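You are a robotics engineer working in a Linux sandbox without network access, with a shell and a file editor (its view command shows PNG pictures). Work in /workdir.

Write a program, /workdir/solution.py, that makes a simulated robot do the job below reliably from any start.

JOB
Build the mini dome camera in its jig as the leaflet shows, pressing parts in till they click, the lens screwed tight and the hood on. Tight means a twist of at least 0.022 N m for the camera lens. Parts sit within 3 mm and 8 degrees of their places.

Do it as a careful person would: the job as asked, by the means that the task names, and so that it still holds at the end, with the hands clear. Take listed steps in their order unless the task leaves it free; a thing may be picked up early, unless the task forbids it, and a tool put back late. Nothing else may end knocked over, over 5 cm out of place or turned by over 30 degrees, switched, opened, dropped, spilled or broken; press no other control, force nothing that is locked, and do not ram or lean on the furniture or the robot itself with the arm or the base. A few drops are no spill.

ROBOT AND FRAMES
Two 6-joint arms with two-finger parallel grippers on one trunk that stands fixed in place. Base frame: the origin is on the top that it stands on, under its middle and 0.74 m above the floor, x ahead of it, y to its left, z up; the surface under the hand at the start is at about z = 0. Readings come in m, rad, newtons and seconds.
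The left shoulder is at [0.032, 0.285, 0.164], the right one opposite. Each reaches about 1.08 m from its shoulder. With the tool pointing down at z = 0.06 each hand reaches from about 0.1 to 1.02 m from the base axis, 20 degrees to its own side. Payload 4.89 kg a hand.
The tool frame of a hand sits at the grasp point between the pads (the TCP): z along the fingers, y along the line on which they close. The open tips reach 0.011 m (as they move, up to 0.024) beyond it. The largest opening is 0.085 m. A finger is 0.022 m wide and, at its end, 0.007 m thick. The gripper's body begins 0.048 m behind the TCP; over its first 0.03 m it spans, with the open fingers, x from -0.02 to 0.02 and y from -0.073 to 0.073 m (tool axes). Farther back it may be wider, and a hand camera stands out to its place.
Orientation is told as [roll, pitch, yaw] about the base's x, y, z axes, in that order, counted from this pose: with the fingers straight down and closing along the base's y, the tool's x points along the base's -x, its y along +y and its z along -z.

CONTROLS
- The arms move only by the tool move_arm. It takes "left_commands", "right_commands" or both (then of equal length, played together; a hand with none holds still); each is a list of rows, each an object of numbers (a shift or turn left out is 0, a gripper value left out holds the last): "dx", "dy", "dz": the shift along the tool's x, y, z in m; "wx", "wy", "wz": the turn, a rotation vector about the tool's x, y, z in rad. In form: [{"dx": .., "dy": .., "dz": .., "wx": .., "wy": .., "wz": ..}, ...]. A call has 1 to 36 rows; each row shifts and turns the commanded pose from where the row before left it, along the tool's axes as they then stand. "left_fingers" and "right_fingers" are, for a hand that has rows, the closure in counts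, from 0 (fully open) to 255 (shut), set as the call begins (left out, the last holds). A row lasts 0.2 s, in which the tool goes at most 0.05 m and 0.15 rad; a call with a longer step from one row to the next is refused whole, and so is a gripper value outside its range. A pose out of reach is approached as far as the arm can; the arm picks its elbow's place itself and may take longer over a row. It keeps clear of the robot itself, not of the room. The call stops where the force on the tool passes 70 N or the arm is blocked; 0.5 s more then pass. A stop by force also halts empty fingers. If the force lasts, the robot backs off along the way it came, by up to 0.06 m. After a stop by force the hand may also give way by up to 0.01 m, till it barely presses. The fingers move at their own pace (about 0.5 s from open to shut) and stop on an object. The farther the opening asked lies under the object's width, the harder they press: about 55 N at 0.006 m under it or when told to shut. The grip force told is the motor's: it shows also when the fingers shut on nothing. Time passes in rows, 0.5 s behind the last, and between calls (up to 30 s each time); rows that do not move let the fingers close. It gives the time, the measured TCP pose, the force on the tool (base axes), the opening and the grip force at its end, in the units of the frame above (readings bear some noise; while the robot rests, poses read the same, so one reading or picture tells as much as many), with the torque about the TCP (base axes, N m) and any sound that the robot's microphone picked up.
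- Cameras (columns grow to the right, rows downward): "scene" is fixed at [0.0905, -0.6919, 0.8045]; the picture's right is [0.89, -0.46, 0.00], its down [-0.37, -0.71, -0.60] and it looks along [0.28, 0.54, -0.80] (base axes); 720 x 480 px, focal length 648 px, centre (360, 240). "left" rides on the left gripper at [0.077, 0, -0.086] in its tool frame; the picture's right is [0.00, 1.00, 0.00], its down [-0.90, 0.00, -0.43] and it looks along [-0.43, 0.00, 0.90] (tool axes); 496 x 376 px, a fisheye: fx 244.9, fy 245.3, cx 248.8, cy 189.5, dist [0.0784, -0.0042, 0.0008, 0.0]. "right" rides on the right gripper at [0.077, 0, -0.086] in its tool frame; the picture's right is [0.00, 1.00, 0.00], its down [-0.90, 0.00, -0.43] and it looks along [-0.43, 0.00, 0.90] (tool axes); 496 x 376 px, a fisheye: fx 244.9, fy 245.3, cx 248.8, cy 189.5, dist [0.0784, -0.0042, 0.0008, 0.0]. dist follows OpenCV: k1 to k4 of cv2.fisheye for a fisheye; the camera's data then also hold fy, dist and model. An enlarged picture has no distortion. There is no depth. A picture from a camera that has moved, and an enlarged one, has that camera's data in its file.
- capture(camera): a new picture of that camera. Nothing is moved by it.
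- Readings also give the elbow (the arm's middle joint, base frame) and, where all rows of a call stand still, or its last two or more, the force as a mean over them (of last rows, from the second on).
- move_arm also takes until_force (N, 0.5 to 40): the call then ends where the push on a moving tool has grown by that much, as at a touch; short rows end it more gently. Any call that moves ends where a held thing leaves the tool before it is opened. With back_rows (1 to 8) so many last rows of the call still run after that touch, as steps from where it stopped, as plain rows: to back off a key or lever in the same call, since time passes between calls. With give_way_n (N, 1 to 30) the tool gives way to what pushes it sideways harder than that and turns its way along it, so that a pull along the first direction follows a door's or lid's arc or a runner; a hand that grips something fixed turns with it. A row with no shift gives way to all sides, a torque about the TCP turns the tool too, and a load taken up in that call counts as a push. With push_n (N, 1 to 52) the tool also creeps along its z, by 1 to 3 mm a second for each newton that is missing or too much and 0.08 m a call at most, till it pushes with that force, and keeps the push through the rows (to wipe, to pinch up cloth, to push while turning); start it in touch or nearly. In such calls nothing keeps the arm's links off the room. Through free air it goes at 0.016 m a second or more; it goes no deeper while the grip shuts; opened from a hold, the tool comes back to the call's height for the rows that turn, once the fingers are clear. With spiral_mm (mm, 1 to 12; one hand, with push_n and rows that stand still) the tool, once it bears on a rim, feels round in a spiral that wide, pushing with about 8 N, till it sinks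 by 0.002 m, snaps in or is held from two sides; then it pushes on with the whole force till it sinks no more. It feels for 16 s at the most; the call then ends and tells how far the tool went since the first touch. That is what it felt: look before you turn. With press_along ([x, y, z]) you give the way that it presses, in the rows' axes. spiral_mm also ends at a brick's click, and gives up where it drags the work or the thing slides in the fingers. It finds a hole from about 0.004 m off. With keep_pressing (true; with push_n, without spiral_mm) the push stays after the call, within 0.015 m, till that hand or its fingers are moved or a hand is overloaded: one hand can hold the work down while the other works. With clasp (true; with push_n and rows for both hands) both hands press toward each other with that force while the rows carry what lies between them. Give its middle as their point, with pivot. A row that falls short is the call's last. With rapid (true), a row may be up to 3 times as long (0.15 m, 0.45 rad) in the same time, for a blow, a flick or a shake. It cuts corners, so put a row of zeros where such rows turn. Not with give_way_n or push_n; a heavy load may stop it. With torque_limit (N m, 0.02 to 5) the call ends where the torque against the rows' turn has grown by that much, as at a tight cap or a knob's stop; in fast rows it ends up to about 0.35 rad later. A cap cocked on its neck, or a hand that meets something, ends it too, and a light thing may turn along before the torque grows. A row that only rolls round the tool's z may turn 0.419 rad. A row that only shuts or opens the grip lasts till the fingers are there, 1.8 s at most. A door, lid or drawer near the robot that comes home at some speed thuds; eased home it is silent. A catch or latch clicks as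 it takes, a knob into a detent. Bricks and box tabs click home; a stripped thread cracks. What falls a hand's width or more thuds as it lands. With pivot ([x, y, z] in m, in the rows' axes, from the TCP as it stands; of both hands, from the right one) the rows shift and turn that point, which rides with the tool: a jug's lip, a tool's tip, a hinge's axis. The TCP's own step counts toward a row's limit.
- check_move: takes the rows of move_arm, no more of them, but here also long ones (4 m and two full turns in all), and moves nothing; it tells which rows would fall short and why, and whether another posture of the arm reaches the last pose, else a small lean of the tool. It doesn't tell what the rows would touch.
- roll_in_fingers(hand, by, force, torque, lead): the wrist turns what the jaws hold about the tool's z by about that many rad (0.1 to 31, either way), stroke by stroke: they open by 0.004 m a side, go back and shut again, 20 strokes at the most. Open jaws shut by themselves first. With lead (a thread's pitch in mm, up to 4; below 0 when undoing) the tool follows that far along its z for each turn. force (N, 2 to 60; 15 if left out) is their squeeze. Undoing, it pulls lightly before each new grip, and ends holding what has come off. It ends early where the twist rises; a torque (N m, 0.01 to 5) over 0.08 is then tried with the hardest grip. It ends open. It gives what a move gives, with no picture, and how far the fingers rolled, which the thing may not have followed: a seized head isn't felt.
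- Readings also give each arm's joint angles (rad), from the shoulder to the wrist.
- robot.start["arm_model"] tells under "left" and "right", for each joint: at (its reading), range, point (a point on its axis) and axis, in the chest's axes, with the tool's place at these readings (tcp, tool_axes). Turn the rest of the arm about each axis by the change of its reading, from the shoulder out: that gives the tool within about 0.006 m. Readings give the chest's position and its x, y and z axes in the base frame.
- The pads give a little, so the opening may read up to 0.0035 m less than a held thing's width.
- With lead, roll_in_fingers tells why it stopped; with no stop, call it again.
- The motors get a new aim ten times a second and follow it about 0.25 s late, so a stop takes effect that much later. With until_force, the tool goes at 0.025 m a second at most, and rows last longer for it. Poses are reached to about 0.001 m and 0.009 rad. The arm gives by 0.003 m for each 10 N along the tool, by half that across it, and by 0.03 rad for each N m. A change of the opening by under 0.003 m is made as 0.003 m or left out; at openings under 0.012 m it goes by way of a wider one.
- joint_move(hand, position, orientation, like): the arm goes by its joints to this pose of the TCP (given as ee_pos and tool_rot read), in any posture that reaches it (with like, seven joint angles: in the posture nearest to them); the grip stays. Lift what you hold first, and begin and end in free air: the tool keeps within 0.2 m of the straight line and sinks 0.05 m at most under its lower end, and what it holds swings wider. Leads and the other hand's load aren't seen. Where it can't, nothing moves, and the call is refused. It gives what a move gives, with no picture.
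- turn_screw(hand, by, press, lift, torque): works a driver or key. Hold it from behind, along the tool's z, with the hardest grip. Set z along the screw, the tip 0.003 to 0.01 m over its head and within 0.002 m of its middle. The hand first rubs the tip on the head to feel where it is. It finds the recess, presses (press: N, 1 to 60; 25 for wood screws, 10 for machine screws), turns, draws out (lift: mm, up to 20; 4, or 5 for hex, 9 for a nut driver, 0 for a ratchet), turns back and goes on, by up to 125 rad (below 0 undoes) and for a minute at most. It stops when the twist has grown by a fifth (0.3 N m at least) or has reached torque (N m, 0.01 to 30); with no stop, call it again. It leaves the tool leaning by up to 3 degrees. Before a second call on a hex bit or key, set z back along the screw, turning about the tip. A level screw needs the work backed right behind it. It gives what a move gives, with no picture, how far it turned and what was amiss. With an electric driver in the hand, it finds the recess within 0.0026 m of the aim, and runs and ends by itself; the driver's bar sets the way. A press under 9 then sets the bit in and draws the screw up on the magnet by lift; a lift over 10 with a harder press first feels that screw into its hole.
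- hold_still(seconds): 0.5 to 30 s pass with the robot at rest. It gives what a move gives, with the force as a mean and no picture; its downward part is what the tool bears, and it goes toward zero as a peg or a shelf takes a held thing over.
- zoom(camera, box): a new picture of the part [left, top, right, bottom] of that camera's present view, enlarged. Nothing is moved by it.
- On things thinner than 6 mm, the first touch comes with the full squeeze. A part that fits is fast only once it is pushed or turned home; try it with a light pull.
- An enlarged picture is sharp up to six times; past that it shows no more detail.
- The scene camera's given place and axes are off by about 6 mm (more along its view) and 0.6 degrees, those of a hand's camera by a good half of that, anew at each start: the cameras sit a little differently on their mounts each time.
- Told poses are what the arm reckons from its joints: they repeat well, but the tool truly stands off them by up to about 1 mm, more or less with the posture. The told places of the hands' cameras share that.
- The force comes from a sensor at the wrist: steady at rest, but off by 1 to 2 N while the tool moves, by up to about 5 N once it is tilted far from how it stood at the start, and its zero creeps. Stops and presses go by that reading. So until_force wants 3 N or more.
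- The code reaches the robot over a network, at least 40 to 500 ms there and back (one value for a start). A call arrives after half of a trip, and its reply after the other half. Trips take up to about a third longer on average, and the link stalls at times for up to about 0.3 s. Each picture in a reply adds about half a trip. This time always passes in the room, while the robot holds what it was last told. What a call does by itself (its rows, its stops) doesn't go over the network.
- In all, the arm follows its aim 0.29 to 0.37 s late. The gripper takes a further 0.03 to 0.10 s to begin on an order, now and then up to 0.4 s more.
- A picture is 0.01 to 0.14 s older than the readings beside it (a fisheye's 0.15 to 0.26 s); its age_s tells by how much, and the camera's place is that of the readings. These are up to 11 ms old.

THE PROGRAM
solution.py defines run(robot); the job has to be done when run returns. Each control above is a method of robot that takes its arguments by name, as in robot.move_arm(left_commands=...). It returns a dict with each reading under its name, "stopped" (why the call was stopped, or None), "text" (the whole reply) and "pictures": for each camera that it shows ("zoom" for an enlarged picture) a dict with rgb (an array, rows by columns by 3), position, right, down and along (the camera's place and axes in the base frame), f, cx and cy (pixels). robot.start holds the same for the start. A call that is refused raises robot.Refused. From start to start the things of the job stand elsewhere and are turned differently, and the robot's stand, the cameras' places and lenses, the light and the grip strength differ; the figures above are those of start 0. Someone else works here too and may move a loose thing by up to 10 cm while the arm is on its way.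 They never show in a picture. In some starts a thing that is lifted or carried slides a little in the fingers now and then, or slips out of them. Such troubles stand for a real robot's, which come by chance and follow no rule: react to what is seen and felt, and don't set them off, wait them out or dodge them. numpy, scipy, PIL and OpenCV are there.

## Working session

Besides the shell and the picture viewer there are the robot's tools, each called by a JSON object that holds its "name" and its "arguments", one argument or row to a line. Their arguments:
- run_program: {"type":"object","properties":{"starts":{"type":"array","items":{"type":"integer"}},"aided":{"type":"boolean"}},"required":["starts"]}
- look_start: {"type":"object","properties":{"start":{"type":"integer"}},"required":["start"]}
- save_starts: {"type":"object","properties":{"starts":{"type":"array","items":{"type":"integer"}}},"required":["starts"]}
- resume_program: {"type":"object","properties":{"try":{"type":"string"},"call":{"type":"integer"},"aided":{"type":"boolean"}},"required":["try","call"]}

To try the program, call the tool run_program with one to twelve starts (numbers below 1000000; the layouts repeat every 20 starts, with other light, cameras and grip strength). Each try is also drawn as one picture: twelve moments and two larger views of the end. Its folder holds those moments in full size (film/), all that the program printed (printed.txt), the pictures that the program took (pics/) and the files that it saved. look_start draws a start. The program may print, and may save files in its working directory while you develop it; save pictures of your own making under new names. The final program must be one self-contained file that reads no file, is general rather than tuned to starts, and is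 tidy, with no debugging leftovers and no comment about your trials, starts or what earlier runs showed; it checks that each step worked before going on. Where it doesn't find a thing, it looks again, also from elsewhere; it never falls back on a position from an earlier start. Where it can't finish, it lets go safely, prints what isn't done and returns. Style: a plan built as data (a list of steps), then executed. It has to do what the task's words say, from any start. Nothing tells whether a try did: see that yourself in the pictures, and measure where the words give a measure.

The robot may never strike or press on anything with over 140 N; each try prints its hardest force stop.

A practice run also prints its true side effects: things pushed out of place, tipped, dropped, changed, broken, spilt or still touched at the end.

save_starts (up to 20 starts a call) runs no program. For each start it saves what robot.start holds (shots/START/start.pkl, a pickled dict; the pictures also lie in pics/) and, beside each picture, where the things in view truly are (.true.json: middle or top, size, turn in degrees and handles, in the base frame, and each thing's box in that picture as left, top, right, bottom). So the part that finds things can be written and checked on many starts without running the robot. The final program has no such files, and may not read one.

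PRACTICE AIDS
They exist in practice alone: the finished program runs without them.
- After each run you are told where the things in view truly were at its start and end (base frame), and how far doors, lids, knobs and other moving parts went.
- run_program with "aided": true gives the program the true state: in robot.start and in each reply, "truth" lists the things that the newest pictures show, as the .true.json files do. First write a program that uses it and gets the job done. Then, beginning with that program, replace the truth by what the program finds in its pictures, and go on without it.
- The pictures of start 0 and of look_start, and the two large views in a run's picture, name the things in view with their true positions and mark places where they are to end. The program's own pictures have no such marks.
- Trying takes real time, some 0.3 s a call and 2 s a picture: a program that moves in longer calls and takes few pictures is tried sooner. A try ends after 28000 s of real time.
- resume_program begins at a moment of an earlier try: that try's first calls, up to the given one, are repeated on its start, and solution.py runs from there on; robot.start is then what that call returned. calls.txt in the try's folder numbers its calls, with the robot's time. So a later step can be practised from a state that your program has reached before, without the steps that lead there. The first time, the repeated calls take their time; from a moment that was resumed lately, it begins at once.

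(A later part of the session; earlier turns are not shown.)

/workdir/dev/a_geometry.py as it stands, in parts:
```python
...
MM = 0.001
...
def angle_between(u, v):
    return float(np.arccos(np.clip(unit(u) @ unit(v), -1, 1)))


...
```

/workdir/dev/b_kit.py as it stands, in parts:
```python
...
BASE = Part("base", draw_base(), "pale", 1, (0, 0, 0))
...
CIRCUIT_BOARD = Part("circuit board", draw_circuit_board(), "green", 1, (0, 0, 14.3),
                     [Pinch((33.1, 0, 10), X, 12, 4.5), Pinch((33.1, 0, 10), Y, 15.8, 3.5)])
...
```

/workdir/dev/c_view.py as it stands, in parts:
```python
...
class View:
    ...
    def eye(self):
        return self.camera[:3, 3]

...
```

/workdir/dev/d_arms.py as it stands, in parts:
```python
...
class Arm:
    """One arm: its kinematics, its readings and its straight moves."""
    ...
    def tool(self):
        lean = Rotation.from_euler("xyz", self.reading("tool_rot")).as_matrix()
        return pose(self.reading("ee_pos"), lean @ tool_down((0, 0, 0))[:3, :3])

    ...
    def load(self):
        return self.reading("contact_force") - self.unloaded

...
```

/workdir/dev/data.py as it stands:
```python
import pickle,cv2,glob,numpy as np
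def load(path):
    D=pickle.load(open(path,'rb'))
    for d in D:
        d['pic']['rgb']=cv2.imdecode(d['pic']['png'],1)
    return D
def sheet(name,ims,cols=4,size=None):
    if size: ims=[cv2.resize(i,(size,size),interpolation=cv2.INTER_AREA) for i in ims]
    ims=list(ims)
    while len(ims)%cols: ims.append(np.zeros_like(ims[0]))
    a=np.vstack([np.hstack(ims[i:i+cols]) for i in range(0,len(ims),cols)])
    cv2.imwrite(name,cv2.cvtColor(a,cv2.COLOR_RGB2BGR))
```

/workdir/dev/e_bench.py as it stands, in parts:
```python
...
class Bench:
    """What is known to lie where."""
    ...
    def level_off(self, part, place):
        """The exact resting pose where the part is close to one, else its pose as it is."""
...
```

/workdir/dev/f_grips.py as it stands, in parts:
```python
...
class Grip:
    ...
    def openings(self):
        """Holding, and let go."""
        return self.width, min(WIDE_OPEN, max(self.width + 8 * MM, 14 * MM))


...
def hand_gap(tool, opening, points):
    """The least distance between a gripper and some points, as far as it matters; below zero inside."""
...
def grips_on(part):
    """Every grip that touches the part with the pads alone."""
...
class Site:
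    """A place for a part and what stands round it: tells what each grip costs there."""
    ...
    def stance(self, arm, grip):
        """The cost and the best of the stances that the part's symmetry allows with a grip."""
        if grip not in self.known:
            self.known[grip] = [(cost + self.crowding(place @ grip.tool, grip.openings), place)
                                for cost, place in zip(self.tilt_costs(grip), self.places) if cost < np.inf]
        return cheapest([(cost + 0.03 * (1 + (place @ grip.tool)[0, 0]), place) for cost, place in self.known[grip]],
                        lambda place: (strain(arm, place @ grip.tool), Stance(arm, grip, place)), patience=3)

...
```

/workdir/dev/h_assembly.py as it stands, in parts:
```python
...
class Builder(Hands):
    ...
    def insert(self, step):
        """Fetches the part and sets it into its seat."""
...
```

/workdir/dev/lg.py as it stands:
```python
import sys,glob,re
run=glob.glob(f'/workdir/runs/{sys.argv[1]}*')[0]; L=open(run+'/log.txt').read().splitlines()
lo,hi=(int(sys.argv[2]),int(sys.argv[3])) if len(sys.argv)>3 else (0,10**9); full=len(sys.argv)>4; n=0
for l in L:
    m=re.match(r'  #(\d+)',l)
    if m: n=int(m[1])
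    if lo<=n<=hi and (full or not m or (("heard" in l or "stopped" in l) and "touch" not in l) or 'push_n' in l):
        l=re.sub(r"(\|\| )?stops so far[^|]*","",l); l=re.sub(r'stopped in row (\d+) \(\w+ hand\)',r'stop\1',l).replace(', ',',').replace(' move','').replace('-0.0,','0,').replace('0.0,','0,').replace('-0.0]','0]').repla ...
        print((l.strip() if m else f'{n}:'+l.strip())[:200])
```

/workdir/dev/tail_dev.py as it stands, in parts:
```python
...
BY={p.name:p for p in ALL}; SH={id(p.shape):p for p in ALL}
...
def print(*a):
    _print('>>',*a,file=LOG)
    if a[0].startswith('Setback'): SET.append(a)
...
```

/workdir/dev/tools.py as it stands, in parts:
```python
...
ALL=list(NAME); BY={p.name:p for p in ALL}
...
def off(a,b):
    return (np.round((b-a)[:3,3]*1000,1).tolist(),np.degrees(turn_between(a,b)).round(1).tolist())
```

```bash
cd /workdir/dev; cat c_view.py; sed -n 1,70p a_geometry.py
```

```text
# ---------------------------------------------------------------- pictures and fitting shapes to them

# Colours as log(red / green), log(blue / green) and log(brightness), each against the kit board's: mean, then spread.
COLOURS = {
    "board": ((0.00, 0.00, 0.00), (0.04, 0.04, 0.35)),
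    "pale": ((0.17, -0.18, 0.15), (0.05, 0.07, 0.40)),
    "dark": ((0.11, -0.08, -1.00), (0.07, 0.08, 0.42)),
    "blue": ((-0.10, 0.24, -0.50), (0.10, 0.11, 0.40)),
    "gold": ((0.34, -0.80, -0.45), (0.10, 0.28, 0.50)),
    "green": ((-0.40, -0.48, -0.70), (0.22, 0.16, 0.45)),
    "orange": ((0.74, -0.56, -0.35), (0.14, 0.18, 0.45)),
    "red": ((0.65, -0.12, -0.45), (0.24, 0.08, 0.45)),
}
LOOKS = {"white": "pale", "cream": "pale", "metal": "pale", "glass": "dark"}


def board_colour(pictures):
    """The kit board's colour as one camera shows it: the bluest large area in its pictures."""
    pixels = np.vstack([cv2.blur(rgb, (7, 7))[::4, ::4].reshape(-1, 3) for rgb in pictures]) + 6.0
    blueness = pixels[:, 2] / pixels[:, 1]
    return np.median(pixels[blueness > np.percentile(blueness, 96) * 0.975], axis=0)


def sample(image, pixels):
    """The image's values at pixel positions, given as an array (rows, columns, 2)."""
    pixels = pixels.astype(np.float32) - 0.5
    return cv2.remap(image, pixels[..., 0], pixels[..., 1], cv2.INTER_LINEAR, borderMode=cv2.BORDER_REPLICATE)


def cut_out(maps, corner, size):
    """A window of the maps, with zeros where it lies outside them."""
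    window = np.zeros((len(maps), *size[::-1]), np.float32)
    low, high = np.clip([corner, corner + size], 0, maps.shape[:0:-1])
    if (high > low).all():
        (left, top), (right, bottom) = low - corner, high - corner
        window[:, top:bottom, left:right] = maps[:, low[1]:high[1], low[0]:high[0]]
    return window


def camera_pose(picture):
    axes = np.transpose([picture["right"], picture["down"], picture["along"]])
    return pose(picture["position"], Rotation.from_matrix(axes).as_matrix())


class View:
    """An enlarged picture of a hand camera, with the bodies that stood in its way."""

    def __init__(self, picture, mount, bodies=(), board_colour=None):
        self.told = camera_pose(picture)
        self.camera = self.told @ mount
        self.focal, self.centre = picture["f"], np.array([picture["cx"], picture["cy"]])
        self.rgb = np.ascontiguousarray(picture["rgb"])
        self.size = np.array(self.rgb.shape[1::-1])
        self.bodies, self.board_colour, self.reduced = list(bodies), board_colour, {}
        self.tone = cv2.GaussianBlur(np.sqrt(self.rgb.astype(np.float32) + 4), (0, 0), 1.0)
        self.grain = float(np.median(np.linalg.norm(np.diff(self.tone, axis=0), axis=2))) + 0.004

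    @property
    def eye(self):
        return self.camera[:3, 3]

    def relative_to(self, origin):
        """The same view, told in another frame."""
        view = copy(self)
        view.camera = inverse(origin) @ self.camera
        view.bodies = [(shape, inverse(origin) @ place) for shape, place in self.bodies]
        return view

    def project(self, points, camera=None):
        local = apply(inverse(self.camera if camera is None else camera), points)
        return self.centre + self.focal * local[..., :2] / local[..., 2:]

    def on_level(self, pixels, z):
        """Where the rays through these pixels meet the level z."""
        flat = (np.asarray(pixels, float) - self.centre) / self.focal
        rays = np.concatenate([flat, np.ones_like(flat[..., :1])], -1) @ self.camera[:3, :3].T
        return self.eye + rays * (z - self.eye[2]) / rays[..., 2:]

    def covers(self, pixels, margin=3):
        return ((pixels > margin) & (pixels < self.size - margin)).all(-1)

    def sees(self, point, margin=0):
        return self.pixel_size(point) > 0 and bool(self.covers(self.project(point), margin))

    def pixel_size(self, point):
        return float((point - self.eye) @ self.camera[:3, 2]) / self.focal

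    @cached_property
    def colour_maps(self):
        """For each colour, how likely each pixel is to have it."""
        logs = np.log((cv2.GaussianBlur(self.rgb.astype(np.float32), (0, 0), 1.0) + 6) / np.float32(self.board_colour))
        hue = np.stack([logs[..., 0] - logs[..., 1], logs[..., 2] - logs[..., 1], logs.mean(2)])
        odds = np.array([(1 + (((hue - mean[:, None, None]) / spread[:, None, None]) ** 2).sum(0) / 8) ** -5.5 / spread.prod()
                         for mean, spread in np.float32(list(COLOURS.values()))])
        return odds / odds.sum(0)

    def clues(self, shrink):
        """Shrunk maps of edges in eight directions and of the colours: above zero for, below zero against."""
        if shrink not in self.reduced:
            def shrunk(image):
                return cv2.resize(image, None, fx=1 / shrink, fy=1 / shrink, interpolation=cv2.INTER_AREA)

            across, down = (cv2.Sobel(shrunk(self.tone), -1, *order) / 8 for order in ((1, 0), (0, 1)))
            cosine, sine = (across ** 2 - down ** 2).sum(2), 2 * (across * down).sum(2)
            power, near = np.hypot(cosine, sine) + 1e-9, np.ones((3, 3))
            ridges = power / (power + (4 * self.grain) ** 2 * shrink) * power / cv2.dilate(power, near)
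            facing = [np.maximum(0, cosine * np.cos(a) + sine * np.sin(a)) / power for a in np.arange(8) * np.pi / 4]
            edges = [cv2.GaussianBlur(cv2.dilate(np.float32(ridges * each ** 2), near), (0, 0), 1.0) for each in facing]
            self.reduced[shrink] = np.array([*edges, *map(shrunk, self.colour_maps)]) - np.float32(0.3)
        return self.reduced[shrink]

    def patches(self, colour, z, size):
        """The middle, on the level z, and the length of each patch that has a colour, in shade or under glare too."""
        maps = dict(zip(COLOURS, self.colour_maps))
        masks = [cv2.morphologyEx(maps[colour], cv2.MORPH_CLOSE, np.ones((5, 5))) > 0.5]
        masks += [maps["board"] < 0.5] * (colour in ("dark", "pale"))
        if colour == "dark":
            span = int(1.2 * size / self.pixel_size(self.on_level(self.centre, z)))
            masks.append(cv2.morphologyEx(np.log(self.tone.mean(2)), cv2.MORPH_BLACKHAT, np.ones((span, span))) > 0.17)
        for mask in masks:
            mask = cv2.morphologyEx(np.uint8(mask), cv2.MORPH_OPEN, np.ones((3, 3)))
            for border in cv2.findContours(mask, cv2.RETR_LIST, cv2.CHAIN_APPROX_SIMPLE)[0]:
                middle, radius = cv2.minEnclosingCircle(border)
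                if -cv2.contourArea(border, True) > (0.1 if colour == "orange" else 0.7) * radius ** 2:
                    point = self.on_level(middle, z)
                    yield point, 2 * radius * self.pixel_size(point)

    def spill(self, shape, place, colour):
        """How much of a colour shows just outside a shape, where there should be none."""
        rim = cv2.convexHull(np.float32(self.project(apply(place, shape.corners))))[:, 0]
        rim = np.vstack([rim, (rim + np.roll(rim, 1, 0)) / 2])
        middle = (rim.min(0) + rim.max(0)) / 2
        return float(sample(self.colour_maps[list(COLOURS).index(colour)], (middle + 1.3 * (rim - middle))[None]).mean())

    def faces_of(self, shape, place, count, others=()):
        """Pixels of visible surface points, their colours, and weights that add up to the share that nothing hides."""
        points, faces = shape.scatter(count)
        points, keep = apply(place, points), shape.faces_toward(place, self.eye)[faces]
        keep[keep] = in_sight(points[keep], self.eye, [(shape, place)])
        colours = np.array([list(COLOURS).index(LOOKS.get(paint, paint)) for paint in shape.paints[faces[keep]]], int)
        weights = np.bincount(colours)[colours] ** -0.5
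        free = in_sight(points[keep], self.eye, [*self.bodies, *others])
        return self.project(points[keep][free]), colours[free], weights[free] / (weights.sum() + 1e-9)

    def evidence(self, shape, place, offsets, others=()):
        """How far the picture speaks for the shape lying at each of the offsets from a place."""
        middle = apply(place, shape.middle) if shape.radius < 0.1 else self.on_level(self.centre, place[2, 3])
        size = min(shape.radius, 55 * MM)
        shrink = max(1.0, round(size / self.pixel_size(middle) / 15) / 2)
        _, pixels, normals = self.edges_of(shape, place, 50 * shape.radius / size, others, margin=-200)
        dots, colours, weights = self.faces_of(shape, place, 200, others)
        layers = np.r_[np.round(np.arctan2(normals[:, 1], normals[:, 0]) * 8 / np.pi).astype(int) % 8, 8 + colours]
        weights = np.r_[np.full(len(pixels), 0.6 * weights.sum() / (len(pixels) + 5)), 0.4 * weights].astype(np.float32)
        spots = (np.clip(np.vstack([pixels, dots]), -200, self.size + 200) // shrink).astype(int)
        shifts = np.round((self.project(middle + offsets) - self.project(middle)) / shrink).astype(int)
        if not len(spots):
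            return np.zeros(len(offsets))
        corner, window = spots.min(0) + shifts.min(0), np.ptp(shifts, axis=0) + 1
        maps = cut_out(self.clues(shrink), corner, np.ptp(spots, axis=0) + window)
        spots, shifts = spots - spots.min(0), shifts - shifts.min(0)
        total = np.tensordot(weights, sliding_window_view(maps, window[::-1], (1, 2))[layers, spots[:, 1], spots[:, 0]], 1)
        return total[shifts[:, 1], shifts[:, 0]]

    def edges_of(self, shape, place, count, others=(), margin=3):
        """Visible outline points of a shape (its own frame), their pixels and their normals there."""
        points, directions = outline(shape, place, self.eye, 2 * np.pi * shape.radius / count)
        world = apply(place, points)
        pixels = self.project(world)
        keep = self.covers(pixels, margin)
        keep[keep] = in_sight(world[keep], self.eye, [*self.bodies, *others, (shape, place)])
        along = unit(self.project(apply(place, points + 1e-4 * directions)) - pixels)
        return points[keep], pixels[keep], along[keep][:, ::-1] * [1, -1]

    def nearest_edges(self, pixels, normals, reach):
        """For each outline point: how far along its normal the picture has an edge, and how clear it is."""
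        steps = np.arange(-np.ceil(reach) - 2, np.ceil(reach) + 2.1, 0.5)
        line = pixels[:, None] + steps[:, None] * normals[:, None]
        aside = (normals[:, ::-1] * [1.5, -1.5])[:, None]
        tones = (sample(self.tone, line - aside) + sample(self.tone, line) + sample(self.tone, line + aside)) / 3
        slope = np.linalg.norm(tones[:, 2:] - tones[:, :-2], axis=2)
        before, here, after = slope[:, :-2], slope[:, 1:-1], slope[:, 2:]
        offsets = steps[2:-2]
        clearness = here ** 2 / (here ** 2 + (4 * self.grain) ** 2)
        merit = ((here >= before) & (here > after)) * clearness * here ** 0.4 * np.exp(-(offsets / reach) ** 2)
        best = np.arange(len(pixels)), merit.argmax(1)
        bend = np.minimum(before[best] - 2 * here[best] + after[best], -1e-9)
        found = offsets[best[1]] + np.clip(0.25 * (before[best] - after[best]) / bend, -0.5, 0.5)
        return found, clearness[best] * (merit[best] > 0)


def adjust(shape, views, arrange, spreads, reaches, others=(), start=None, count=110):
    """Finds the values for which arrange(values) -> (pose, cameras) lays the shape on the pictures' edges.

    spreads tells how far each value is expected to lie from zero. Also gives the share of the outline that is met.
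    """
    values, spreads, support = np.zeros(len(spreads)) if start is None else start, np.asarray(spreads, float), 0.0
    for reach in reaches:
        place, cameras = arrange(values)
        pairs = []
        for number, (view, camera) in enumerate(zip(views, cameras)):
            view.camera = camera
            points, pixels, normals = view.edges_of(shape, place, count, others)
            if len(points):
                found, clearness = view.nearest_edges(pixels, normals, reach)
                pairs.append((number, points, normals, (pixels * normals).sum(1) + found, clearness))
        if not pairs:
            return values, 0.0

        def misses(trial):
            place, cameras = arrange(trial)
            return np.concatenate([(views[n].project(apply(place, points), cameras[n]) * normals).sum(1) - aim
                                   for n, points, normals, aim, _ in pairs])

        clearness = np.concatenate([pair[-1] for pair in pairs])
        miss = misses(values)
        slopes = np.stack([(misses(values + 1e-5 * row) - miss) / 1e-5 for row in np.eye(len(values))], 1)
        step = np.zeros(len(values))
        for _ in range(4):
            weights = 0.1 * clearness / (1 + ((miss + slopes @ step) / (0.3 * reach)) ** 2)
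            step = -np.linalg.solve(slopes.T @ (weights[:, None] * slopes) + np.diag(spreads ** -2),
                                    slopes.T @ (weights * miss) + values / spreads ** 2)
        values = values + step
        support = float(np.mean(clearness * np.exp(-((miss + slopes @ step) / 1.5) ** 2)))
    for view, camera in zip(views, arrange(values)[1]):
        view.camera = camera
    return values, support


def refine(shape, place, views, spreads, slack, others=()):
    """The pose that fits the pictures best, from one that is off by the slack at most, and its merit from 0 to 1."""
    centred, cameras = place @ pose(shape.middle), [view.camera for view in views]

    def arrange(values):
        return nudged(centred, values) @ pose(-shape.middle), cameras

    reach = np.clip(slack / min(view.pixel_size(centred[:3, 3]) for view in views), 3, 25)
    values, support = adjust(shape, views, arrange, spreads, np.geomspace(reach, 2, 6), others)
    place, agreement, count = arrange(values)[0], 0.0, 1e-6
    for view in views:
        dots, colours, weights = view.faces_of(shape, place, 300, others)
        inside = view.covers(dots)
        columns, rows = dots[inside].astype(int).T
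        agreement += weights[inside] @ view.colour_maps[colours[inside], rows, columns]
        count += weights[inside].sum()
    return place, (0.65 * support + 0.35 * agreement / count) * min(1.0, count / 0.6)


def best(fits):
    return max(fits, key=lambda fit: fit[1], default=(None, 0.0))


def lattice(span, step, heights=(0.0,)):
    side = np.arange(-span, span + step / 2, step)
    return np.stack(np.meshgrid(side, side, heights), -1).reshape(-1, 3)


def match(shape, guesses, offsets, views, spreads, others=(), tries=3):
    """The best pose, and its merit, among guesses that may each be shifted by one of the offsets."""
    ranked = []
    for place in guesses:
        near = [view for view in views if view.sees(apply(place, shape.middle))]
        if near:
            total = sum(view.evidence(shape, place, offsets, others) for view in near) / len(near)
            total -= np.abs(offsets[:, 2])
            ranked.append((total.max(), shifted(place, offsets[total.argmax()]), near))
    ranked.sort(key=lambda entry: -entry[0])
    slack = 0.13 * min(shape.radius, 55 * MM)
    return best(refine(shape, place, near, spreads, slack, others) for _, place, near in ranked[:tries])
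"""Builds the mini dome camera in its jig, as its leaflet shows."""
from copy import copy
from dataclasses import dataclass
from functools import cache, cached_property
from itertools import cycle, product

import cv2
import numpy as np
from numpy.lib.stride_tricks import sliding_window_view
from scipy.optimize import least_squares
from scipy.spatial import ConvexHull, cKDTree
from scipy.spatial.transform import Rotation

MM = 0.001
X, Y, Z = np.eye(3)


# ---------------------------------------------------------------- poses (4 x 4 matrices)

def turn(vector):
    return Rotation.from_rotvec(vector).as_matrix()


def pose(position=(0, 0, 0), rotation=np.eye(3)):
    result = np.eye(4)
    result[:3, :3], result[:3, 3] = rotation, position
    return result


def spin(angle, axis=Z):
    return pose(rotation=turn(angle * np.asarray(axis)))


def inverse(a):
    return pose(-a[:3, :3].T @ a[:3, 3], a[:3, :3].T)


def apply(a, points):
    return np.asarray(points) @ a[:3, :3].T + a[:3, 3]


def unit(v):
    return v / (np.linalg.norm(v, axis=-1, keepdims=True) + 1e-12)


def turn_between(a, b):
    """The rotation vector, in base axes, that turns pose a into pose b."""
    return Rotation.from_matrix(b[:3, :3] @ a[:3, :3].T).as_rotvec()


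def distance(a, b):
    return float(np.linalg.norm(a[:3, 3] - b[:3, 3]))


def angle_between(u, v):
    return float(np.arccos(np.clip(unit(u) @ unit(v), -1, 1)))


def shortest_turn(u, v):
    """The rotation matrix that takes direction u to direction v the shortest way."""
    axis = np.cross(u, v)
    if np.linalg.norm(axis) < 1e-9:
        axis = np.cross(u, X if abs(u[0]) < 0.9 else Y)
    return turn(unit(axis) * angle_between(u, v))


def nudged(a, step):
    """Pose a, shifted by step[:3] and turned about its own origin by step[3:], in base axes."""
    return pose(a[:3, 3] + step[:3], turn(step[3:]) @ a[:3, :3])
```

```bash
cd /workdir; for d in runs/02[89]_* runs/032_*; do echo -n "$d: "; grep -E "^TAKE circuit|TRUE circuit" $d/log.txt | cut -c1-110 | tr '\n' ' ' | cut -c1-260; echo; done; cat dev/test_plan.py dev/tools.py
```

```text
runs/028_start200: TAKE circuit board right w16 c0.5 tilt7    TRUE circuit board ([245.0, -120.0, 29.0], -88.0, 0) base ([252.0, -120.0, 24.0], -90.0, 0) 

runs/028_start212: TAKE circuit board right w16 c0.5 tilt7    TRUE circuit board ([245.0, -170.0, 29.0], -90.0, 0) base ([252.0, -170.0, 24.0], -90.0, 0) 

runs/028_start216: TAKE circuit board left w12 c0.0 tilt8 TAKE circuit board right w16 c0.5 tilt7    TRUE circuit board ([296.0, 30.0, 29.0], -89.0, 0) base ([303.0, 30.0, 24.0], -90.0, 0) 

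runs/028_start221: TAKE circuit board left w12 c0.0 tilt9    TRUE circuit board ([245.0, -20.0, 29.0], -90.0, 0) base ([252.0, -20.0, 24.0], -90.0, 0) 

runs/028_start222: TAKE circuit board right w12 c0.0 tilt5 TAKE circuit board right w12 c0.0 tilt0    TRUE circuit board ([295.0, -70.0, 29.0], -90.0, 0) base ([302.0, -70.0, 24.0], -90.0, 0) 

runs/029_start210: TAKE circuit board right w16 c0.5 tilt7    TRUE circuit board ([245.0, -120.0, 29.0], -88.0, 0) base ([252.0, -120.0, 24.0], -90.0, 0) 

runs/029_start211: TAKE circuit board right w12 c0.0 tilt0    TRUE circuit board ([245.0, -120.0, 29.0], -89.0, 0) base ([252.0, -120.0, 24.0], -90.0, 0) 

runs/029_start217: TAKE circuit board right w16 c0.5 tilt7    TRUE circuit board ([296.0, -70.0, 29.0], -88.0, 0) base ([303.0, -70.0, 24.0], -90.0, 0) 

runs/029_start218: TAKE circuit board right w12 c0.0 tilt7    TRUE circuit board ([245.0, -120.0, 29.0], -92.0, 0) base ([252.0, -120.0, 24.0], -92.0, 0) 

runs/029_start232: 
runs/029_start236: TAKE circuit board left w12 c0.0 tilt8 TAKE circuit board right w16 c0.5 tilt7    TRUE circuit board ([296.0, 30.0, 29.0], -91.0, 0) base ([303.0, 30.0, 24.0], -90.0, 0) 

runs/032_start204: TAKE circuit board right w16 c0.5 tilt7    TRUE circuit board ([295.0, -70.0, 29.0], -88.0, 0) base ([302.0, -70.0, 24.0], -90.0, 0) 

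runs/032_start206: TAKE circuit board right w12 c0.0 tilt8 TAKE circuit board right w16 c0.5 tilt7    TRUE circuit board ([295.0, -170.0, 29.0], -88.0, 0) base ([302.0, -170.0, 24.0], -90.0, 0) 

runs/032_start207: TAKE circuit board left w12 c0.0 tilt5 TAKE circuit board left w12 c0.0 tilt0    TRUE circuit board ([245.0, -20.0, 29.0], -90.0, 0) base ([252.0, -20.0, 24.0], -90.0, 0) 

runs/032_start208: TAKE circuit board left w12 c0.0 tilt2 TAKE circuit board right w12 c0.0 tilt0    TRUE circuit board ([295.0, -20.0, 29.0], -90.0, 0) base ([302.0, -20.0, 24.0], -90.0, 0) 

runs/032_start223: TAKE circuit board right w12 c0.0 tilt5 TAKE circuit board right w12 c0.0 tilt15    TRUE circuit board ([245.0, -120.0, 29.0], -90.0, 0) base ([252.0, -120.0, 24.0], -90.0, 0) 

runs/032_start232: TAKE circuit board right w16 c0.5 tilt7    TRUE circuit board ([245.0, -169.0, 29.0], -88.0, 0) base ([252.0, -169.0, 24.0], -90.0, 0) 

from tools import *
import os
ORDER=[RING,CIRCUIT_BOARD,MICROPHONE,SPEAKER,POWER_MODULE,PAN_RING,EYEBALL,SENSOR,LAMP,LENS,LINER,HOOD]
def bench_of(s):
    f=f'/workdir/dev/bench{s}.pkl'
    if not os.path.exists(f):
        D=prep(s); S=[d['v'] for d in D if d['tag']=='survey']; b=Bench(); base,m=b.find_base(S)
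        b.places[BASE]=refine(BASE.shape,base,[d['v'] for d in D if d['tag']=='calib'],LEVEL,4*MM)[0]; b.find_fixtures(S)
        for p in ORDER:
            ds=[d for d in D if d['tag']==NAME[p]]
            t=(ds[-1] if ds else D[-1])['truth'][NAME[p]]
            b.places[p]=b.fit(p,[d['v'] for d in ds] if len(ds)>1 else S,np.array(t['centre']),True)[0]
        pickle.dump(({p.name:v for p,v in b.places.items()},b.board,b.leaflet,b.stands),open(f,'wb'))
    pl,bo,le,st=pickle.load(open(f,'rb')); b=Bench(); b.board,b.leaflet,b.stands=bo,le,st
    b.places={p:pl[p.name] for p in [BASE]+ORDER}
    for p in ORDER: b.places[p]=b.level_off(p,b.places[p])
    return b
def say(st):
    t=st.tool; g=st.grip
    return f"{st.arm.side[0]} w{g.width*1000:.0f} c{g.cost:.1f} t{np.degrees(angle_between(t[:3,2],-Z)):.0f}"
if __name__=='__main__':
  for s in map(int,sys.argv[1:]):
    b=bench_of(s); rd=pickle.load(open(f'../shots/{s%20}/start.pkl','rb')); arms=[Arm(None,rd,h) for h in('left','right')]
    out=f'{s}: '
    fmt=lambda r:' > '.join(map(say,r if len(r)==2 else r[::3]))+'*'*(len(r)>2) if r else 'NONE'
    for st in PLAN:
        p=st.part; t0=time.time(); end=b.places[BASE]@p.seat@pose([0,0,(st.drop+1.1)*MM*(st.drop>0)])
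        for o in list(b.lying_on(p)):
            r0=route_aside(b,o,arms); out+=f" OFF({fmt(r0)}) "
            if r0: b.places[o]=r0[1].place
        r=route(b,p,end,arms)
        if not r or angle_between(r[-1].tool[:3,2],-Z)>0.3:
            r0=route_aside(b,p,arms); out+=f" ASIDE({fmt(r0)}) "
            if r0: b.places[p]=r0[1].place; r=route(b,p,end,arms)
        if not r or len(r)>2 or r[0].grip.cost>0 or 't0 >' not in fmt(r) or out.endswith(') '): out+=f"{p.name.split()[-1]} {time.time()-t0:.0f}s [{fmt(r)}] "
        b.places[p]=b.places[BASE]@p.seat; b.fitted.append(p)
    print(out,flush=True)
import sys,json,glob,pickle,time
for _f in sorted(glob.glob('/workdir/dev/[a-h]_*.py')):
    exec(compile(open(_f).read(),_f,'exec'))
from data import *
def overlay(view,bodies,scale=1,gamma=0.7,count=260,crop=None):
    im=(255*(view.rgb/255.)**gamma).astype(np.uint8)
    im=cv2.resize(im,None,fx=scale,fy=scale,interpolation=cv2.INTER_CUBIC)
    allp=[]
    for k,(s,p) in enumerate(bodies):
        pts,pix,nr=view.edges_of(s,p,count,[b for j,b in enumerate(bodies) if j!=k]); allp.append(pix)
        for q in pix: cv2.circle(im,tuple(int(round((a*scale-0.5)*16)) for a in q),10,[(0,255,0),(255,0,255),(255,255,0),(0,255,255)][k%4],-1,cv2.LINE_AA,4)
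    if crop and len(allp[0]):
        lo,hi=allp[0].min(0),allp[0].max(0); c=(lo+hi)/2*scale; h=int(max(hi-lo)*scale*crop/2)+6
        im=cv2.getRectSubPix(im,(2*h,2*h),tuple(map(float,c)))
    return im[::-1,::-1]
NAME={BASE:'mini dome base',RING:'sealing ring',CIRCUIT_BOARD:'round circuit board',MICROPHONE:'microphone',SPEAKER:'speaker',POWER_MODULE:'power module',PAN_RING:'pan ring',EYEBALL:'camera eyeball',SENSOR:'image sensor',LAMP:'infrared lamp ring',LENS:'camera lens',LINER:'dome liner',HOOD:'mini dome hood'}
def fingers(tool,opening):
    return [(Shape(*(block(*(h-l)[:2],l[2],h[2],'dark',(l+h)[:2]/2) for l,h in hand_boxes(opening)[:6]/MM)),tool)]
def prep(s):
    MO=pickle.load(open('/workdir/dev/mounts008.pkl','rb'))
    D=load(f'/workdir/runs/008_start{s}/data.pkl')
    ref={h:board_colour([d['pic']['rgb'] for d in D if d['hand']==h and d['tag']=='survey']) for h in('left','right')}
    for d in D: d['v']=View(d['pic'],MO[s][d['hand']],fingers(d['tool'],d['opening']),ref[d['hand']])
    return D
def run_pics(run):
    d=glob.glob(f'/workdir/runs/{run}*')[0]; out=[]
    for f in sorted(glob.glob(d+'/pics/*_zoom.png')):
        j=json.load(open(f[:-3]+'json')); j['rgb']=cv2.imread(f)[...,::-1]; out.append(j)
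    return out
ALL=list(NAME); BY={p.name:p for p in ALL}
def load_views(run):
    d=glob.glob(f'/workdir/runs/{run}*')[0]; out={}
    for fn in sorted(glob.glob(d+'/views*.pkl')):
        f=open(fn,'rb')
        while True:
            try: e=pickle.load(f)
            except Exception: break
            out[e['n']]=e
    return out
def view_of(e,colour=None):
    t=e['told']; pic=dict(right=t[:3,0],down=t[:3,1],along=t[:3,2],position=t[:3,3],f=e['f'],cx=e['c'][0],cy=e['c'][1],rgb=cv2.imdecode(e['png'],1))
    return View(pic,e['mount'],fingers(e['tool'],e['opening']),e['colour'] if colour is None else colour)
def bench_of(run,e):
    d=glob.glob(f'/workdir/runs/{run}*')[0]; ck=pickle.load(open(sorted(glob.glob(d+'/ck_*.pkl'))[0],'rb'))
    b=Bench(); b.board,b.leaflet,b.stands=ck['fix']; b.places={BY[k]:v for k,v in e['places'].items()}; b.fitted=[BY[k] for k in e['fitted']]; return b
def off(a,b):
    return (np.round((b-a)[:3,3]*1000,1).tolist(),np.degrees(turn_between(a,b)).round(1).tolist())
```

```bash
cd /workdir; export OMP_NUM_THREADS=1 OPENBLAS_NUM_THREADS=1; grep -n "CHECKPOINT" runs/032_start204/log.txt | head -4; python3 dev/lg.py 032_start204 $(grep "CHECKPOINT circuit" runs/032_start204/log.txt | head -1 | awk '{print $NF}') $(grep "CHECKPOINT micro" runs/032_start204/log.txt | head -1| awk '{print $NF}') f | cut -c1-150
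```

```text
78:CHECKPOINT circuit board 60
141:CHECKPOINT microphone 108
197:CHECKPOINT speaker 148
238:CHECKPOINT power module 177
#60 look left
60:inspect refine sealing ring [0.2,0.1,0.2] [0,-0.1,1.3] 0.77
60:inspect match sealing ring [0.2,0.2,-0.9] [1.8,0.2,1.5] 0.7
60:TRUE sealing ring ([295.0,-70,20],-96.0,0) base ([302.0,-70,24.0],-90,0)
60:>> The sealing ring is in.
60:CHECKPOINT circuit board 60
60:INSERT circuit board
60:IDENTIFY circuit board
#61 161s l 19 fingers=0 p[400.1,99.4,134.3] F[0.1,0.6,-0.2] Tz-0.04 w85.2 g0
#62 look left
#63 167s l 19 fingers=0 p[440.5,100.2,134.0] F[-0.2,0.2,0.2] Tz-0.03 w85.2 g0
#64 look left
64:fit circuit board ([419.8,79.8,24.6],[0,0,1.0]) 0.64 truth ([420,80,25.0],-70,0)
64:TAKE circuit board right w16 c0.5 tilt7
#65 174s l 20  p[499.0,359.0,600.9] F[0.1,0.1,-0.1] Tz-0.02 w85.2 g0
#66 180s r 23 fingers=184 p[438.1,86.9,133.2] F[0,-0.1,0.2] Tz0.0 w23.3 g0
#67 look right
67:take match circuit board [0.7,0.1,0] [0,0,-0.5] 0.76
#68 185s r 21 until_force=8 p[447.9,90.5,59.7] F[-0.3,-0.1,0.3] Tz0.0 w23.3 g0
#69 188s r 9 until_force=8 p[448.0,89.4,59.9] F[-0.3,0.4,0] Tz-0.02 w23.3 g0
#70 191s r 9 until_force=8 p[447.2,89.9,60.4] F[0.1,-0.2,0.3] Tz0.0 w23.3 g0
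#71 194s r 9 until_force=8 p[448.2,89.4,60.1] F[-0.5,0.2,0.1] Tz-0.01 w23.3 g0
#72 196s r 5 until_force=6 p[449.1,89.9,48.3] F[-0.4,0.2,-0.4] Tz0.0 w23.3 g0
#73 198s r 3 fingers=218 p[449.1,89.8,48.4] F[0.1,0.1,0.1] Tz0.0 w16.1 g22
#74 200s r 8  p[449.1,89.7,88.2] F[-0.6,0.2,-0.4] Tz0.0 w16.1 g22
#75 202s r 3 fingers=229 p[449.1,89.7,88.0] F[-0.4,0,-0.3] Tz0.0 w16.1 g56
#76 205s r 12  p[324.7,-69.2,82.3] F[-0.3,0,-0.3] Tz0.0 w16.1 g55
#77 look right
77:check_hold refine circuit board [-0.1,0.4,0] [-0.1,0,0.4] 0.76
77:check_hold match circuit board [-0.1,0.4,0] [-0.2,0.1,0.4] 0.76
#78 look right
78:check_base [0.5,0,0] [0,0,-0.2]
#79 208s r 3  p[325.4,-70.5,80.1] F[0.1,0,0] Tz-0.02 w16.1 g56
#80 210s r 6 until_force=4 p[325.5,-69.6,66.8] F[0,0.2,0.2] Tz0.01 w16.1 g56
#81 213s r 9 until_force=8 p[325.4,-70.4,67.4] F[0,-0.2,-0.3] Tz0.01 w16.1 g55
#82 216s r 9 until_force=8 p[325.2,-70.4,67.4] F[-0.2,-0.2,-0.6] Tz-0.01 w16.1 g56
#83 219s r 9 until_force=8 p[324.8,-69.9,66.7] F[-0.3,0.2,-0.3] Tz-0.02 w16.1 g55
#84 221s r 6 until_force=4 p[326.0,-70.2,53.5] F[-0.3,-0.2,1.2] Tz-0.02 w16.1 g56 || stop6: touch
#85 222s r 3  p[326.0,-70.2,53.4] F[-0.7,0.2,2.8] Tz-0.01 w16.1 g55
#86 224s r 3  p[326.2,-70,53.4] F[-0.8,-0.1,5.2] Tz-0.02 w16.1 g56
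#87 226s r 3  p[326.3,-69.9,53.4] F[-0.6,-0.2,3.0] Tz-0.01 w16.1 g56
#88 227s r 3 fingers=184 p[325.8,-70.7,52.5] F[-0.7,-0.5,-0.2] Tz-0.02 w23.5 g0
#89 229s r 4  p[318.1,-70.2,116.1] F[-0.4,0.2,0] Tz-0.01 w23.5 g0
89:INSPECT circuit board
#90 232s r 8 fingers=0 p[275.7,-49.8,141.0] F[0,0.5,-0.3] Tz-0.04 w84.7 g0
#91 look right
#92 236s r 12 fingers=0 p[315.5,-90,140] F[0.4,-0.4,0.5] Tz-0.01 w84.7 g0
#93 look right
93:inspect refine circuit board [-0.2,0,0.6] [-0.3,0,1.8] 0.7
93:inspect match circuit board [-0.2,0,0.6] [-0.4,0.1,1.8] 0.7
93:CLICK circuit board
#94 240s r 10 fingers=189 p[294.4,-70.1,93.6] F[-0.2,-0.4,0.4] Tz0.0 w21.6 g0
#95 244s r 13 until_force=6 p[294.4,-69.9,52.6] F[-0.2,-0.2,0] Tz0.0 w21.6 g0
#96 246s r 9 until_force=8 p[295.6,-69.4,53.4] F[0.1,-0.1,0.2] Tz-0.02 w21.6 g0
#97 249s r 9 until_force=8 p[294.9,-70.8,53.2] F[-0.3,-0.2,0.2] Tz-0.01 w21.6 g0
#98 252s r 9 until_force=8 p[295.3,-69.7,52.9] F[0,-0.6,0.1] Tz0.02 w21.6 g0
#99 254s r 4 until_force=4 p[295.1,-70.5,48.8] F[0,-0.1,1.6] Tz-0.01 w21.6 g0 || stop4: touch
#100 255s r 3  p[295.2,-70.5,48.6] F[-0.7,-0.6,5.8] Tz0.0 w21.6 g0
#101 257s r 3  p[295.4,-70.4,48.6] F[-1.6,-1.6,8.7] Tz0.0 w21.6 g0
#102 259s r 3  p[295.2,-70.4,48.5] F[0.1,-1.0,13.5] Tz0.0 w22.1 g1
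#103 260s r 3  p[295.5,-70.2,48.3] F[-3.0,-3.3,19.6] Tz0.0 w22.1 g1
#104 262s r 3  p[295.4,-70.2,48.3] F[-1.6,-2.5,22.0] Tz-0.01 w22.1 g2
#105 264s r 3  p[295.0,-70.1,47.5] F[-2.3,-4.3,24.8] Tz0.01 w22.3 g3 || heard: snap
#106 265s r 3  p[295.1,-70.3,47.7] F[2.1,0.6,7.5] Tz0.0 w21.6 g0
#107 267s r 3  p[294.6,-71.0,47.7] F[0.4,1.2,2.8] Tz-0.01 w22.1 g0
#108 268s r 3  p[294.2,-71.4,100.7] F[-0.3,-0.2,-0.2] Tz0.0 w21.6 g0
108:TRUE circuit board ([295.0,-70,29.0],-88.0,0) base ([302.0,-70,24.0],-90,0)
108:>> The circuit board is in.
108:CHECKPOINT microphone 108
108:INSERT microphone
108:IDENTIFY microphone
```

```bash
cd /workdir/dev; export OMP_NUM_THREADS=1 OPENBLAS_NUM_THREADS=1; cat > /tmp/t1.py <<'E'
import sys; sys.path.insert(0,'/workdir/dev')
from tools import *
def ck_of(run,step,k=0):
    d=glob.glob(f'/workdir/runs/{run}*')[0]
    cks=sorted((pickle.load(open(f,'rb')) for f in glob.glob(d+'/ck_*.pkl')),key=lambda c:c['n'])
    ck=[c for c in cks if c['step']==step][k]
    b=Bench(); b.board,b.leaflet,b.stands=ck['fix']; b.places={BY[k]:v for k,v in ck['places'].items()}; b.fitted=[BY[k] for k in ck['fitted']]
    return b,[Arm(None,dict(ck['start']),h) for h in('left','right')]
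if __name__=='__main__':
  for run in ('032_start204','032_start232','028_start200'):
    b,arms=ck_of(run,'circuit board'); p=CIRCUIT_BOARD
    print(run,off(np.eye(4),b.places[p]),off(np.eye(4),b.places[BASE]),off(np.eye(4),b.leaflet))
    b.places[p]=b.level_off(p,b.places[p])
    s,e=Site(b,p,b.places[p]),Site(b,p,b.places[BASE]@p.seat)
    for g in grips_on(p):
        t=np.degrees(angle_between(g.tool[:3,2],-Z))
        if t<16 and g.cost<0.6:
            print(f'w{g.width*1000:.0f} c{g.cost:.1f} t{t:.0f}',[(round(s.stance(a,g)[0],2),round(e.stance(a,g)[0],2)) for a in arms],'crowd',round(s.known[g][0][0],2),round(e.known[g][0][0],2))
E
python3 /tmp/t1.py | head -70
```

```text
032_start204 ([419.9, 79.8, 15.6], [-0.3, -0.3, 20.0]) ([294.6, -70.1, 8.0], [0.0, 0.0, 0.0]) ([528.9, -89.3, -0.2], [0.1, 0.0, -0.3])
w12 c0.0 t0 [(np.float64(0.25), np.float64(0.84)), (np.float64(0.39), np.float64(0.93))] crowd 0.21 0.76
w12 c0.4 t0 [(np.float64(0.23), np.float64(0.84)), (np.float64(0.37), np.float64(0.93))] crowd 0.2 0.76
w12 c0.0 t0 [(np.float64(0.41), np.float64(0.99)), (np.float64(0.34), np.float64(0.82))] crowd 0.21 0.76
w12 c0.4 t0 [(np.float64(0.4), np.float64(1.0)), (np.float64(0.32), np.float64(0.82))] crowd 0.2 0.76
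w12 c0.0 t15 [(inf, inf), (inf, inf)] crowd inf inf
w12 c0.4 t15 [(np.float64(0.62), np.float64(1.22)), (np.float64(0.76), np.float64(1.31))] crowd 0.59 1.15
w12 c0.0 t15 [(inf, inf), (inf, inf)] crowd inf inf
w12 c0.4 t15 [(np.float64(0.81), np.float64(1.39)), (np.float64(0.73), np.float64(1.22))] crowd 0.59 1.15
w12 c0.0 t15 [(inf, inf), (inf, inf)] crowd inf inf
w12 c0.4 t15 [(np.float64(0.66), np.float64(1.22)), (np.float64(0.81), np.float64(1.33))] crowd 0.62 1.14
w12 c0.0 t15 [(inf, inf), (inf, inf)] crowd inf inf
w12 c0.4 t15 [(np.float64(0.81), np.float64(1.37)), (np.float64(0.74), np.float64(1.19))] crowd 0.62 1.14
w12 c0.0 t7 [(np.float64(0.61), inf), (np.float64(0.74), inf)] crowd 0.57 inf
w12 c0.4 t7 [(np.float64(0.84), inf), (np.float64(0.97), inf)] crowd 0.8 inf
w12 c0.4 t7 [(np.float64(0.36), np.float64(0.89)), (np.float64(0.5), np.float64(0.99))] crowd 0.32 0.82
w12 c0.0 t7 [(np.float64(0.78), inf), (np.float64(0.7), inf)] crowd 0.57 inf
w12 c0.4 t7 [(np.float64(0.53), np.float64(1.05)), (np.float64(0.46), np.float64(0.88))] crowd 0.32 0.82
w12 c0.4 t7 [(np.float64(1.02), inf), (np.float64(0.93), inf)] crowd 0.8 inf
w12 c0.0 t7 [(np.float64(0.69), inf), (np.float64(0.84), inf)] crowd 0.65 inf
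w12 c0.4 t7 [(np.float64(0.38), np.float64(0.9)), (np.float64(0.52), np.float64(1.0))] crowd 0.34 0.82
w12 c0.0 t7 [(np.float64(0.85), inf), (np.float64(0.78), inf)] crowd 0.65 inf
w12 c0.4 t7 [(np.float64(0.54), np.float64(1.05)), (np.float64(0.46), np.float64(0.87))] crowd 0.34 0.82
w16 c0.5 t0 [(np.float64(0.06), np.float64(0.34)), (np.float64(0.09), np.float64(0.3))] crowd 0.04 0.29
w16 c0.5 t0 [(np.float64(0.26), np.float64(0.54)), (np.float64(0.38), np.float64(0.54))] crowd 0.04 0.29
w16 c0.5 t15 [(np.float64(0.28), inf), (np.float64(0.32), inf)] crowd 0.27 inf
w16 c0.5 t15 [(np.float64(0.51), inf), (np.float64(0.62), inf)] crowd 0.27 inf
w16 c0.5 t15 [(np.float64(0.83), np.float64(0.42)), (np.float64(0.86), np.float64(0.38))] crowd 0.8 0.36
w16 c0.5 t15 [(np.float64(1.02), np.float64(0.6)), (np.float64(1.14), np.float64(0.6))] crowd 0.8 0.36
w16 c0.5 t7 [(np.float64(0.07), np.float64(0.85)), (np.float64(0.11), np.float64(0.81))] crowd 0.06 0.8
w16 c0.5 t7 [(np.float64(0.29), np.float64(1.05)), (np.float64(0.4), np.float64(1.06))] crowd 0.06 0.8
w16 c0.5 t7 [(np.float64(0.32), np.float64(0.21)), (np.float64(0.36), np.float64(0.17))] crowd 0.3 0.16
w16 c0.5 t7 [(np.float64(0.52), np.float64(0.4)), (np.float64(0.64), np.float64(0.4))] crowd 0.3 0.16
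032_start232 ([368.9, -20.2, 18.6], [0.5, -0.3, 20.3]) ([244.5, -170.2, 8.0], [-0.0, 0.0, -0.0]) ([478.2, -122.2, 0.0], [-0.0, -0.0, 0.5])
w12 c0.0 t0 [(np.float64(0.03), np.float64(0.97)), (np.float64(0.12), np.float64(0.91))] crowd 0.0 0.76
w12 c0.4 t0 [(np.float64(0.03), np.float64(0.99)), (np.float64(0.12), np.float64(0.91))] crowd 0.0 0.76
w12 c0.0 t0 [(np.float64(0.24), np.float64(1.16)), (np.float64(0.09), np.float64(0.83))] crowd 0.0 0.76
w12 c0.4 t0 [(np.float64(0.24), np.float64(1.18)), (np.float64(0.09), np.float64(0.83))] crowd 0.0 0.76
w12 c0.0 t15 [(np.float64(0.46), inf), (np.float64(0.54), inf)] crowd 0.43 inf
w12 c0.4 t15 [(np.float64(0.32), np.float64(1.36)), (np.float64(0.4), np.float64(1.28))] crowd 0.29 1.15
w12 c0.0 t15 [(np.float64(0.69), inf), (np.float64(0.53), inf)] crowd 0.43 inf
w12 c0.4 t15 [(np.float64(0.54), np.float64(1.56)), (np.float64(0.39), np.float64(1.23))] crowd 0.29 1.15
w12 c0.0 t15 [(np.float64(0.4), inf), (np.float64(0.51), inf)] crowd 0.37 inf
w12 c0.4 t15 [(np.float64(0.29), np.float64(1.36)), (np.float64(0.39), np.float64(1.31))] crowd 0.26 1.14
w12 c0.0 t15 [(np.float64(0.6), inf), (np.float64(0.45), inf)] crowd 0.37 inf
w12 c0.4 t15 [(np.float64(0.49), np.float64(1.54)), (np.float64(0.34), np.float64(1.2))] crowd 0.26 1.14
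w12 c0.0 t7 [(np.float64(0.1), inf), (np.float64(0.18), inf)] crowd 0.07 inf
w12 c0.4 t7 [(np.float64(0.15), inf), (np.float64(0.23), inf)] crowd 0.12 inf
w12 c0.4 t7 [(np.float64(0.1), np.float64(1.02)), (np.float64(0.18), np.float64(0.96))] crowd 0.07 0.82
w12 c0.0 t7 [(np.float64(0.32), inf), (np.float64(0.16), inf)] crowd 0.07 inf
w12 c0.4 t7 [(np.float64(0.31), np.float64(1.21)), (np.float64(0.16), np.float64(0.89))] crowd 0.07 0.82
w12 c0.4 t7 [(np.float64(0.37), inf), (np.float64(0.21), inf)] crowd 0.12 inf
w12 c0.0 t7 [(np.float64(0.08), inf), (np.float64(0.18), inf)] crowd 0.05 inf
w12 c0.4 t7 [(np.float64(0.08), np.float64(1.05)), (np.float64(0.18), np.float64(0.98))] crowd 0.05 0.82
w12 c0.0 t7 [(np.float64(0.29), inf), (np.float64(0.14), inf)] crowd 0.05 inf
w12 c0.4 t7 [(np.float64(0.29), np.float64(1.23)), (np.float64(0.14), np.float64(0.88))] crowd 0.05 0.82
w16 c0.5 t0 [(np.float64(0.03), np.float64(0.49)), (np.float64(0.0), np.float64(0.3))] crowd 0.0 0.29
w16 c0.5 t0 [(np.float64(0.2), np.float64(0.66)), (np.float64(0.31), np.float64(0.57))] crowd 0.0 0.29
w16 c0.5 t15 [(np.float64(0.29), inf), (np.float64(0.27), inf)] crowd 0.26 inf
w16 c0.5 t15 [(np.float64(0.47), inf), (np.float64(0.57), inf)] crowd 0.26 inf
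w16 c0.5 t15 [(np.float64(0.34), np.float64(0.57)), (np.float64(0.3), np.float64(0.37))] crowd 0.3 0.36
w16 c0.5 t15 [(np.float64(0.48), np.float64(0.72)), (np.float64(0.6), np.float64(0.63))] crowd 0.3 0.36
w16 c0.5 t7 [(np.float64(0.08), np.float64(1.0)), (np.float64(0.06), np.float64(0.8))] crowd 0.05 0.8
w16 c0.5 t7 [(np.float64(0.26), np.float64(1.18)), (np.float64(0.36), np.float64(1.08))] crowd 0.05 0.8
w16 c0.5 t7 [(np.float64(0.1), np.float64(0.36)), (np.float64(0.07), np.float64(0.16))] crowd 0.07 0.16
w16 c0.5 t7 [(np.float64(0.25), np.float64(0.52)), (np.float64(0.37), np.float64(0.43))] crowd 0.07 0.16
028_start200 ([369.9, 30.4, 18.7], [-0.0, 0.2, 19.8]) ([244.8, -120.2, 8.0], [0.0, -0.0, -0.3]) ([477.3, -108.5, 0.2], [0.0, -0.0, 0.6])
w12 c0.0 t0 [(np.float64(0.03), np.float64(0.89)), (np.float64(0.14), np.float64(0.93))] crowd 0.0 0.76
w12 c0.4 t0 [(np.float64(0.03), np.float64(0.9)), (np.float64(0.14), np.float64(0.93))] crowd 0.0 0.76
w12 c0.0 t0 [(np.float64(0.23), np.float64(1.07)), (np.float64(0.1), np.float64(0.82))] crowd 0.0 0.76Exception ignored on flushing sys.stdout:
BrokenPipeError: [Errno 32] Broken pipe
```

```bash
cd /workdir/dev; export OMP_NUM_THREADS=1 OPENBLAS_NUM_THREADS=1; cp /tmp/t1.py ckb.py; cat > /tmp/t2.py <<'E'
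import sys; sys.path.insert(0,'/workdir/dev')
from tools import *
from collections import Counter
for p in ALL[1:]:
    c=Counter()
    for g in grips_on(p):
        gap=hand_gap(g.tool,g.openings[1],p.cloud)
        t=round(np.degrees(angle_between(g.tool[:3,2],-Z)))
        if gap<1.5*MM and t<31: c[(round(g.width*1000),round(g.cost,1),t,round(float(gap)*1000,1))]+=1
    print(p.name,len(grips_on(p)),dict(c))
E
python3 /tmp/t2.py | cut -c1-600
```

```text
sealing ring 112 {}
circuit board 212 {(12, 1.2, 0, 1.0): 2, (12, 0.0, 15, 1.1): 2, (12, 0.8, 30, -0.0): 2, (12, 0.0, 15, 0.4): 2, (12, 0.8, 15, 1.4): 2, (12, 0.4, 7, 0.7): 2, (16, 0.5, 0, 1.0): 2, (16, 0.9, 0, 1.0): 2, (16, 0.5, 30, 0.8): 2, (16, 0.9, 30, 0.8): 2, (16, 1.3, 30, -1.9): 2, (16, 0.5, 15, -1.3): 2, (16, 1.3, 15, -0.5): 2, (16, 1.7, 15, -1.2): 2, (16, 0.5, 7, -0.3): 2, (16, 1.3, 7, 0.9): 2, (16, 0.9, 7, -0.7): 2, (16, 1.7, 7, 0.4): 2}
microphone 1080 {}
speaker 1080 {}
power module 1564 {}
pan ring 514 {(46, 0.0, 30, 1.1): 2}
eyeball 720 {}
image sensor 488 {}
lamp ring 540 {}
lens 424 {}
liner 720 {}
hood 134 {}
```

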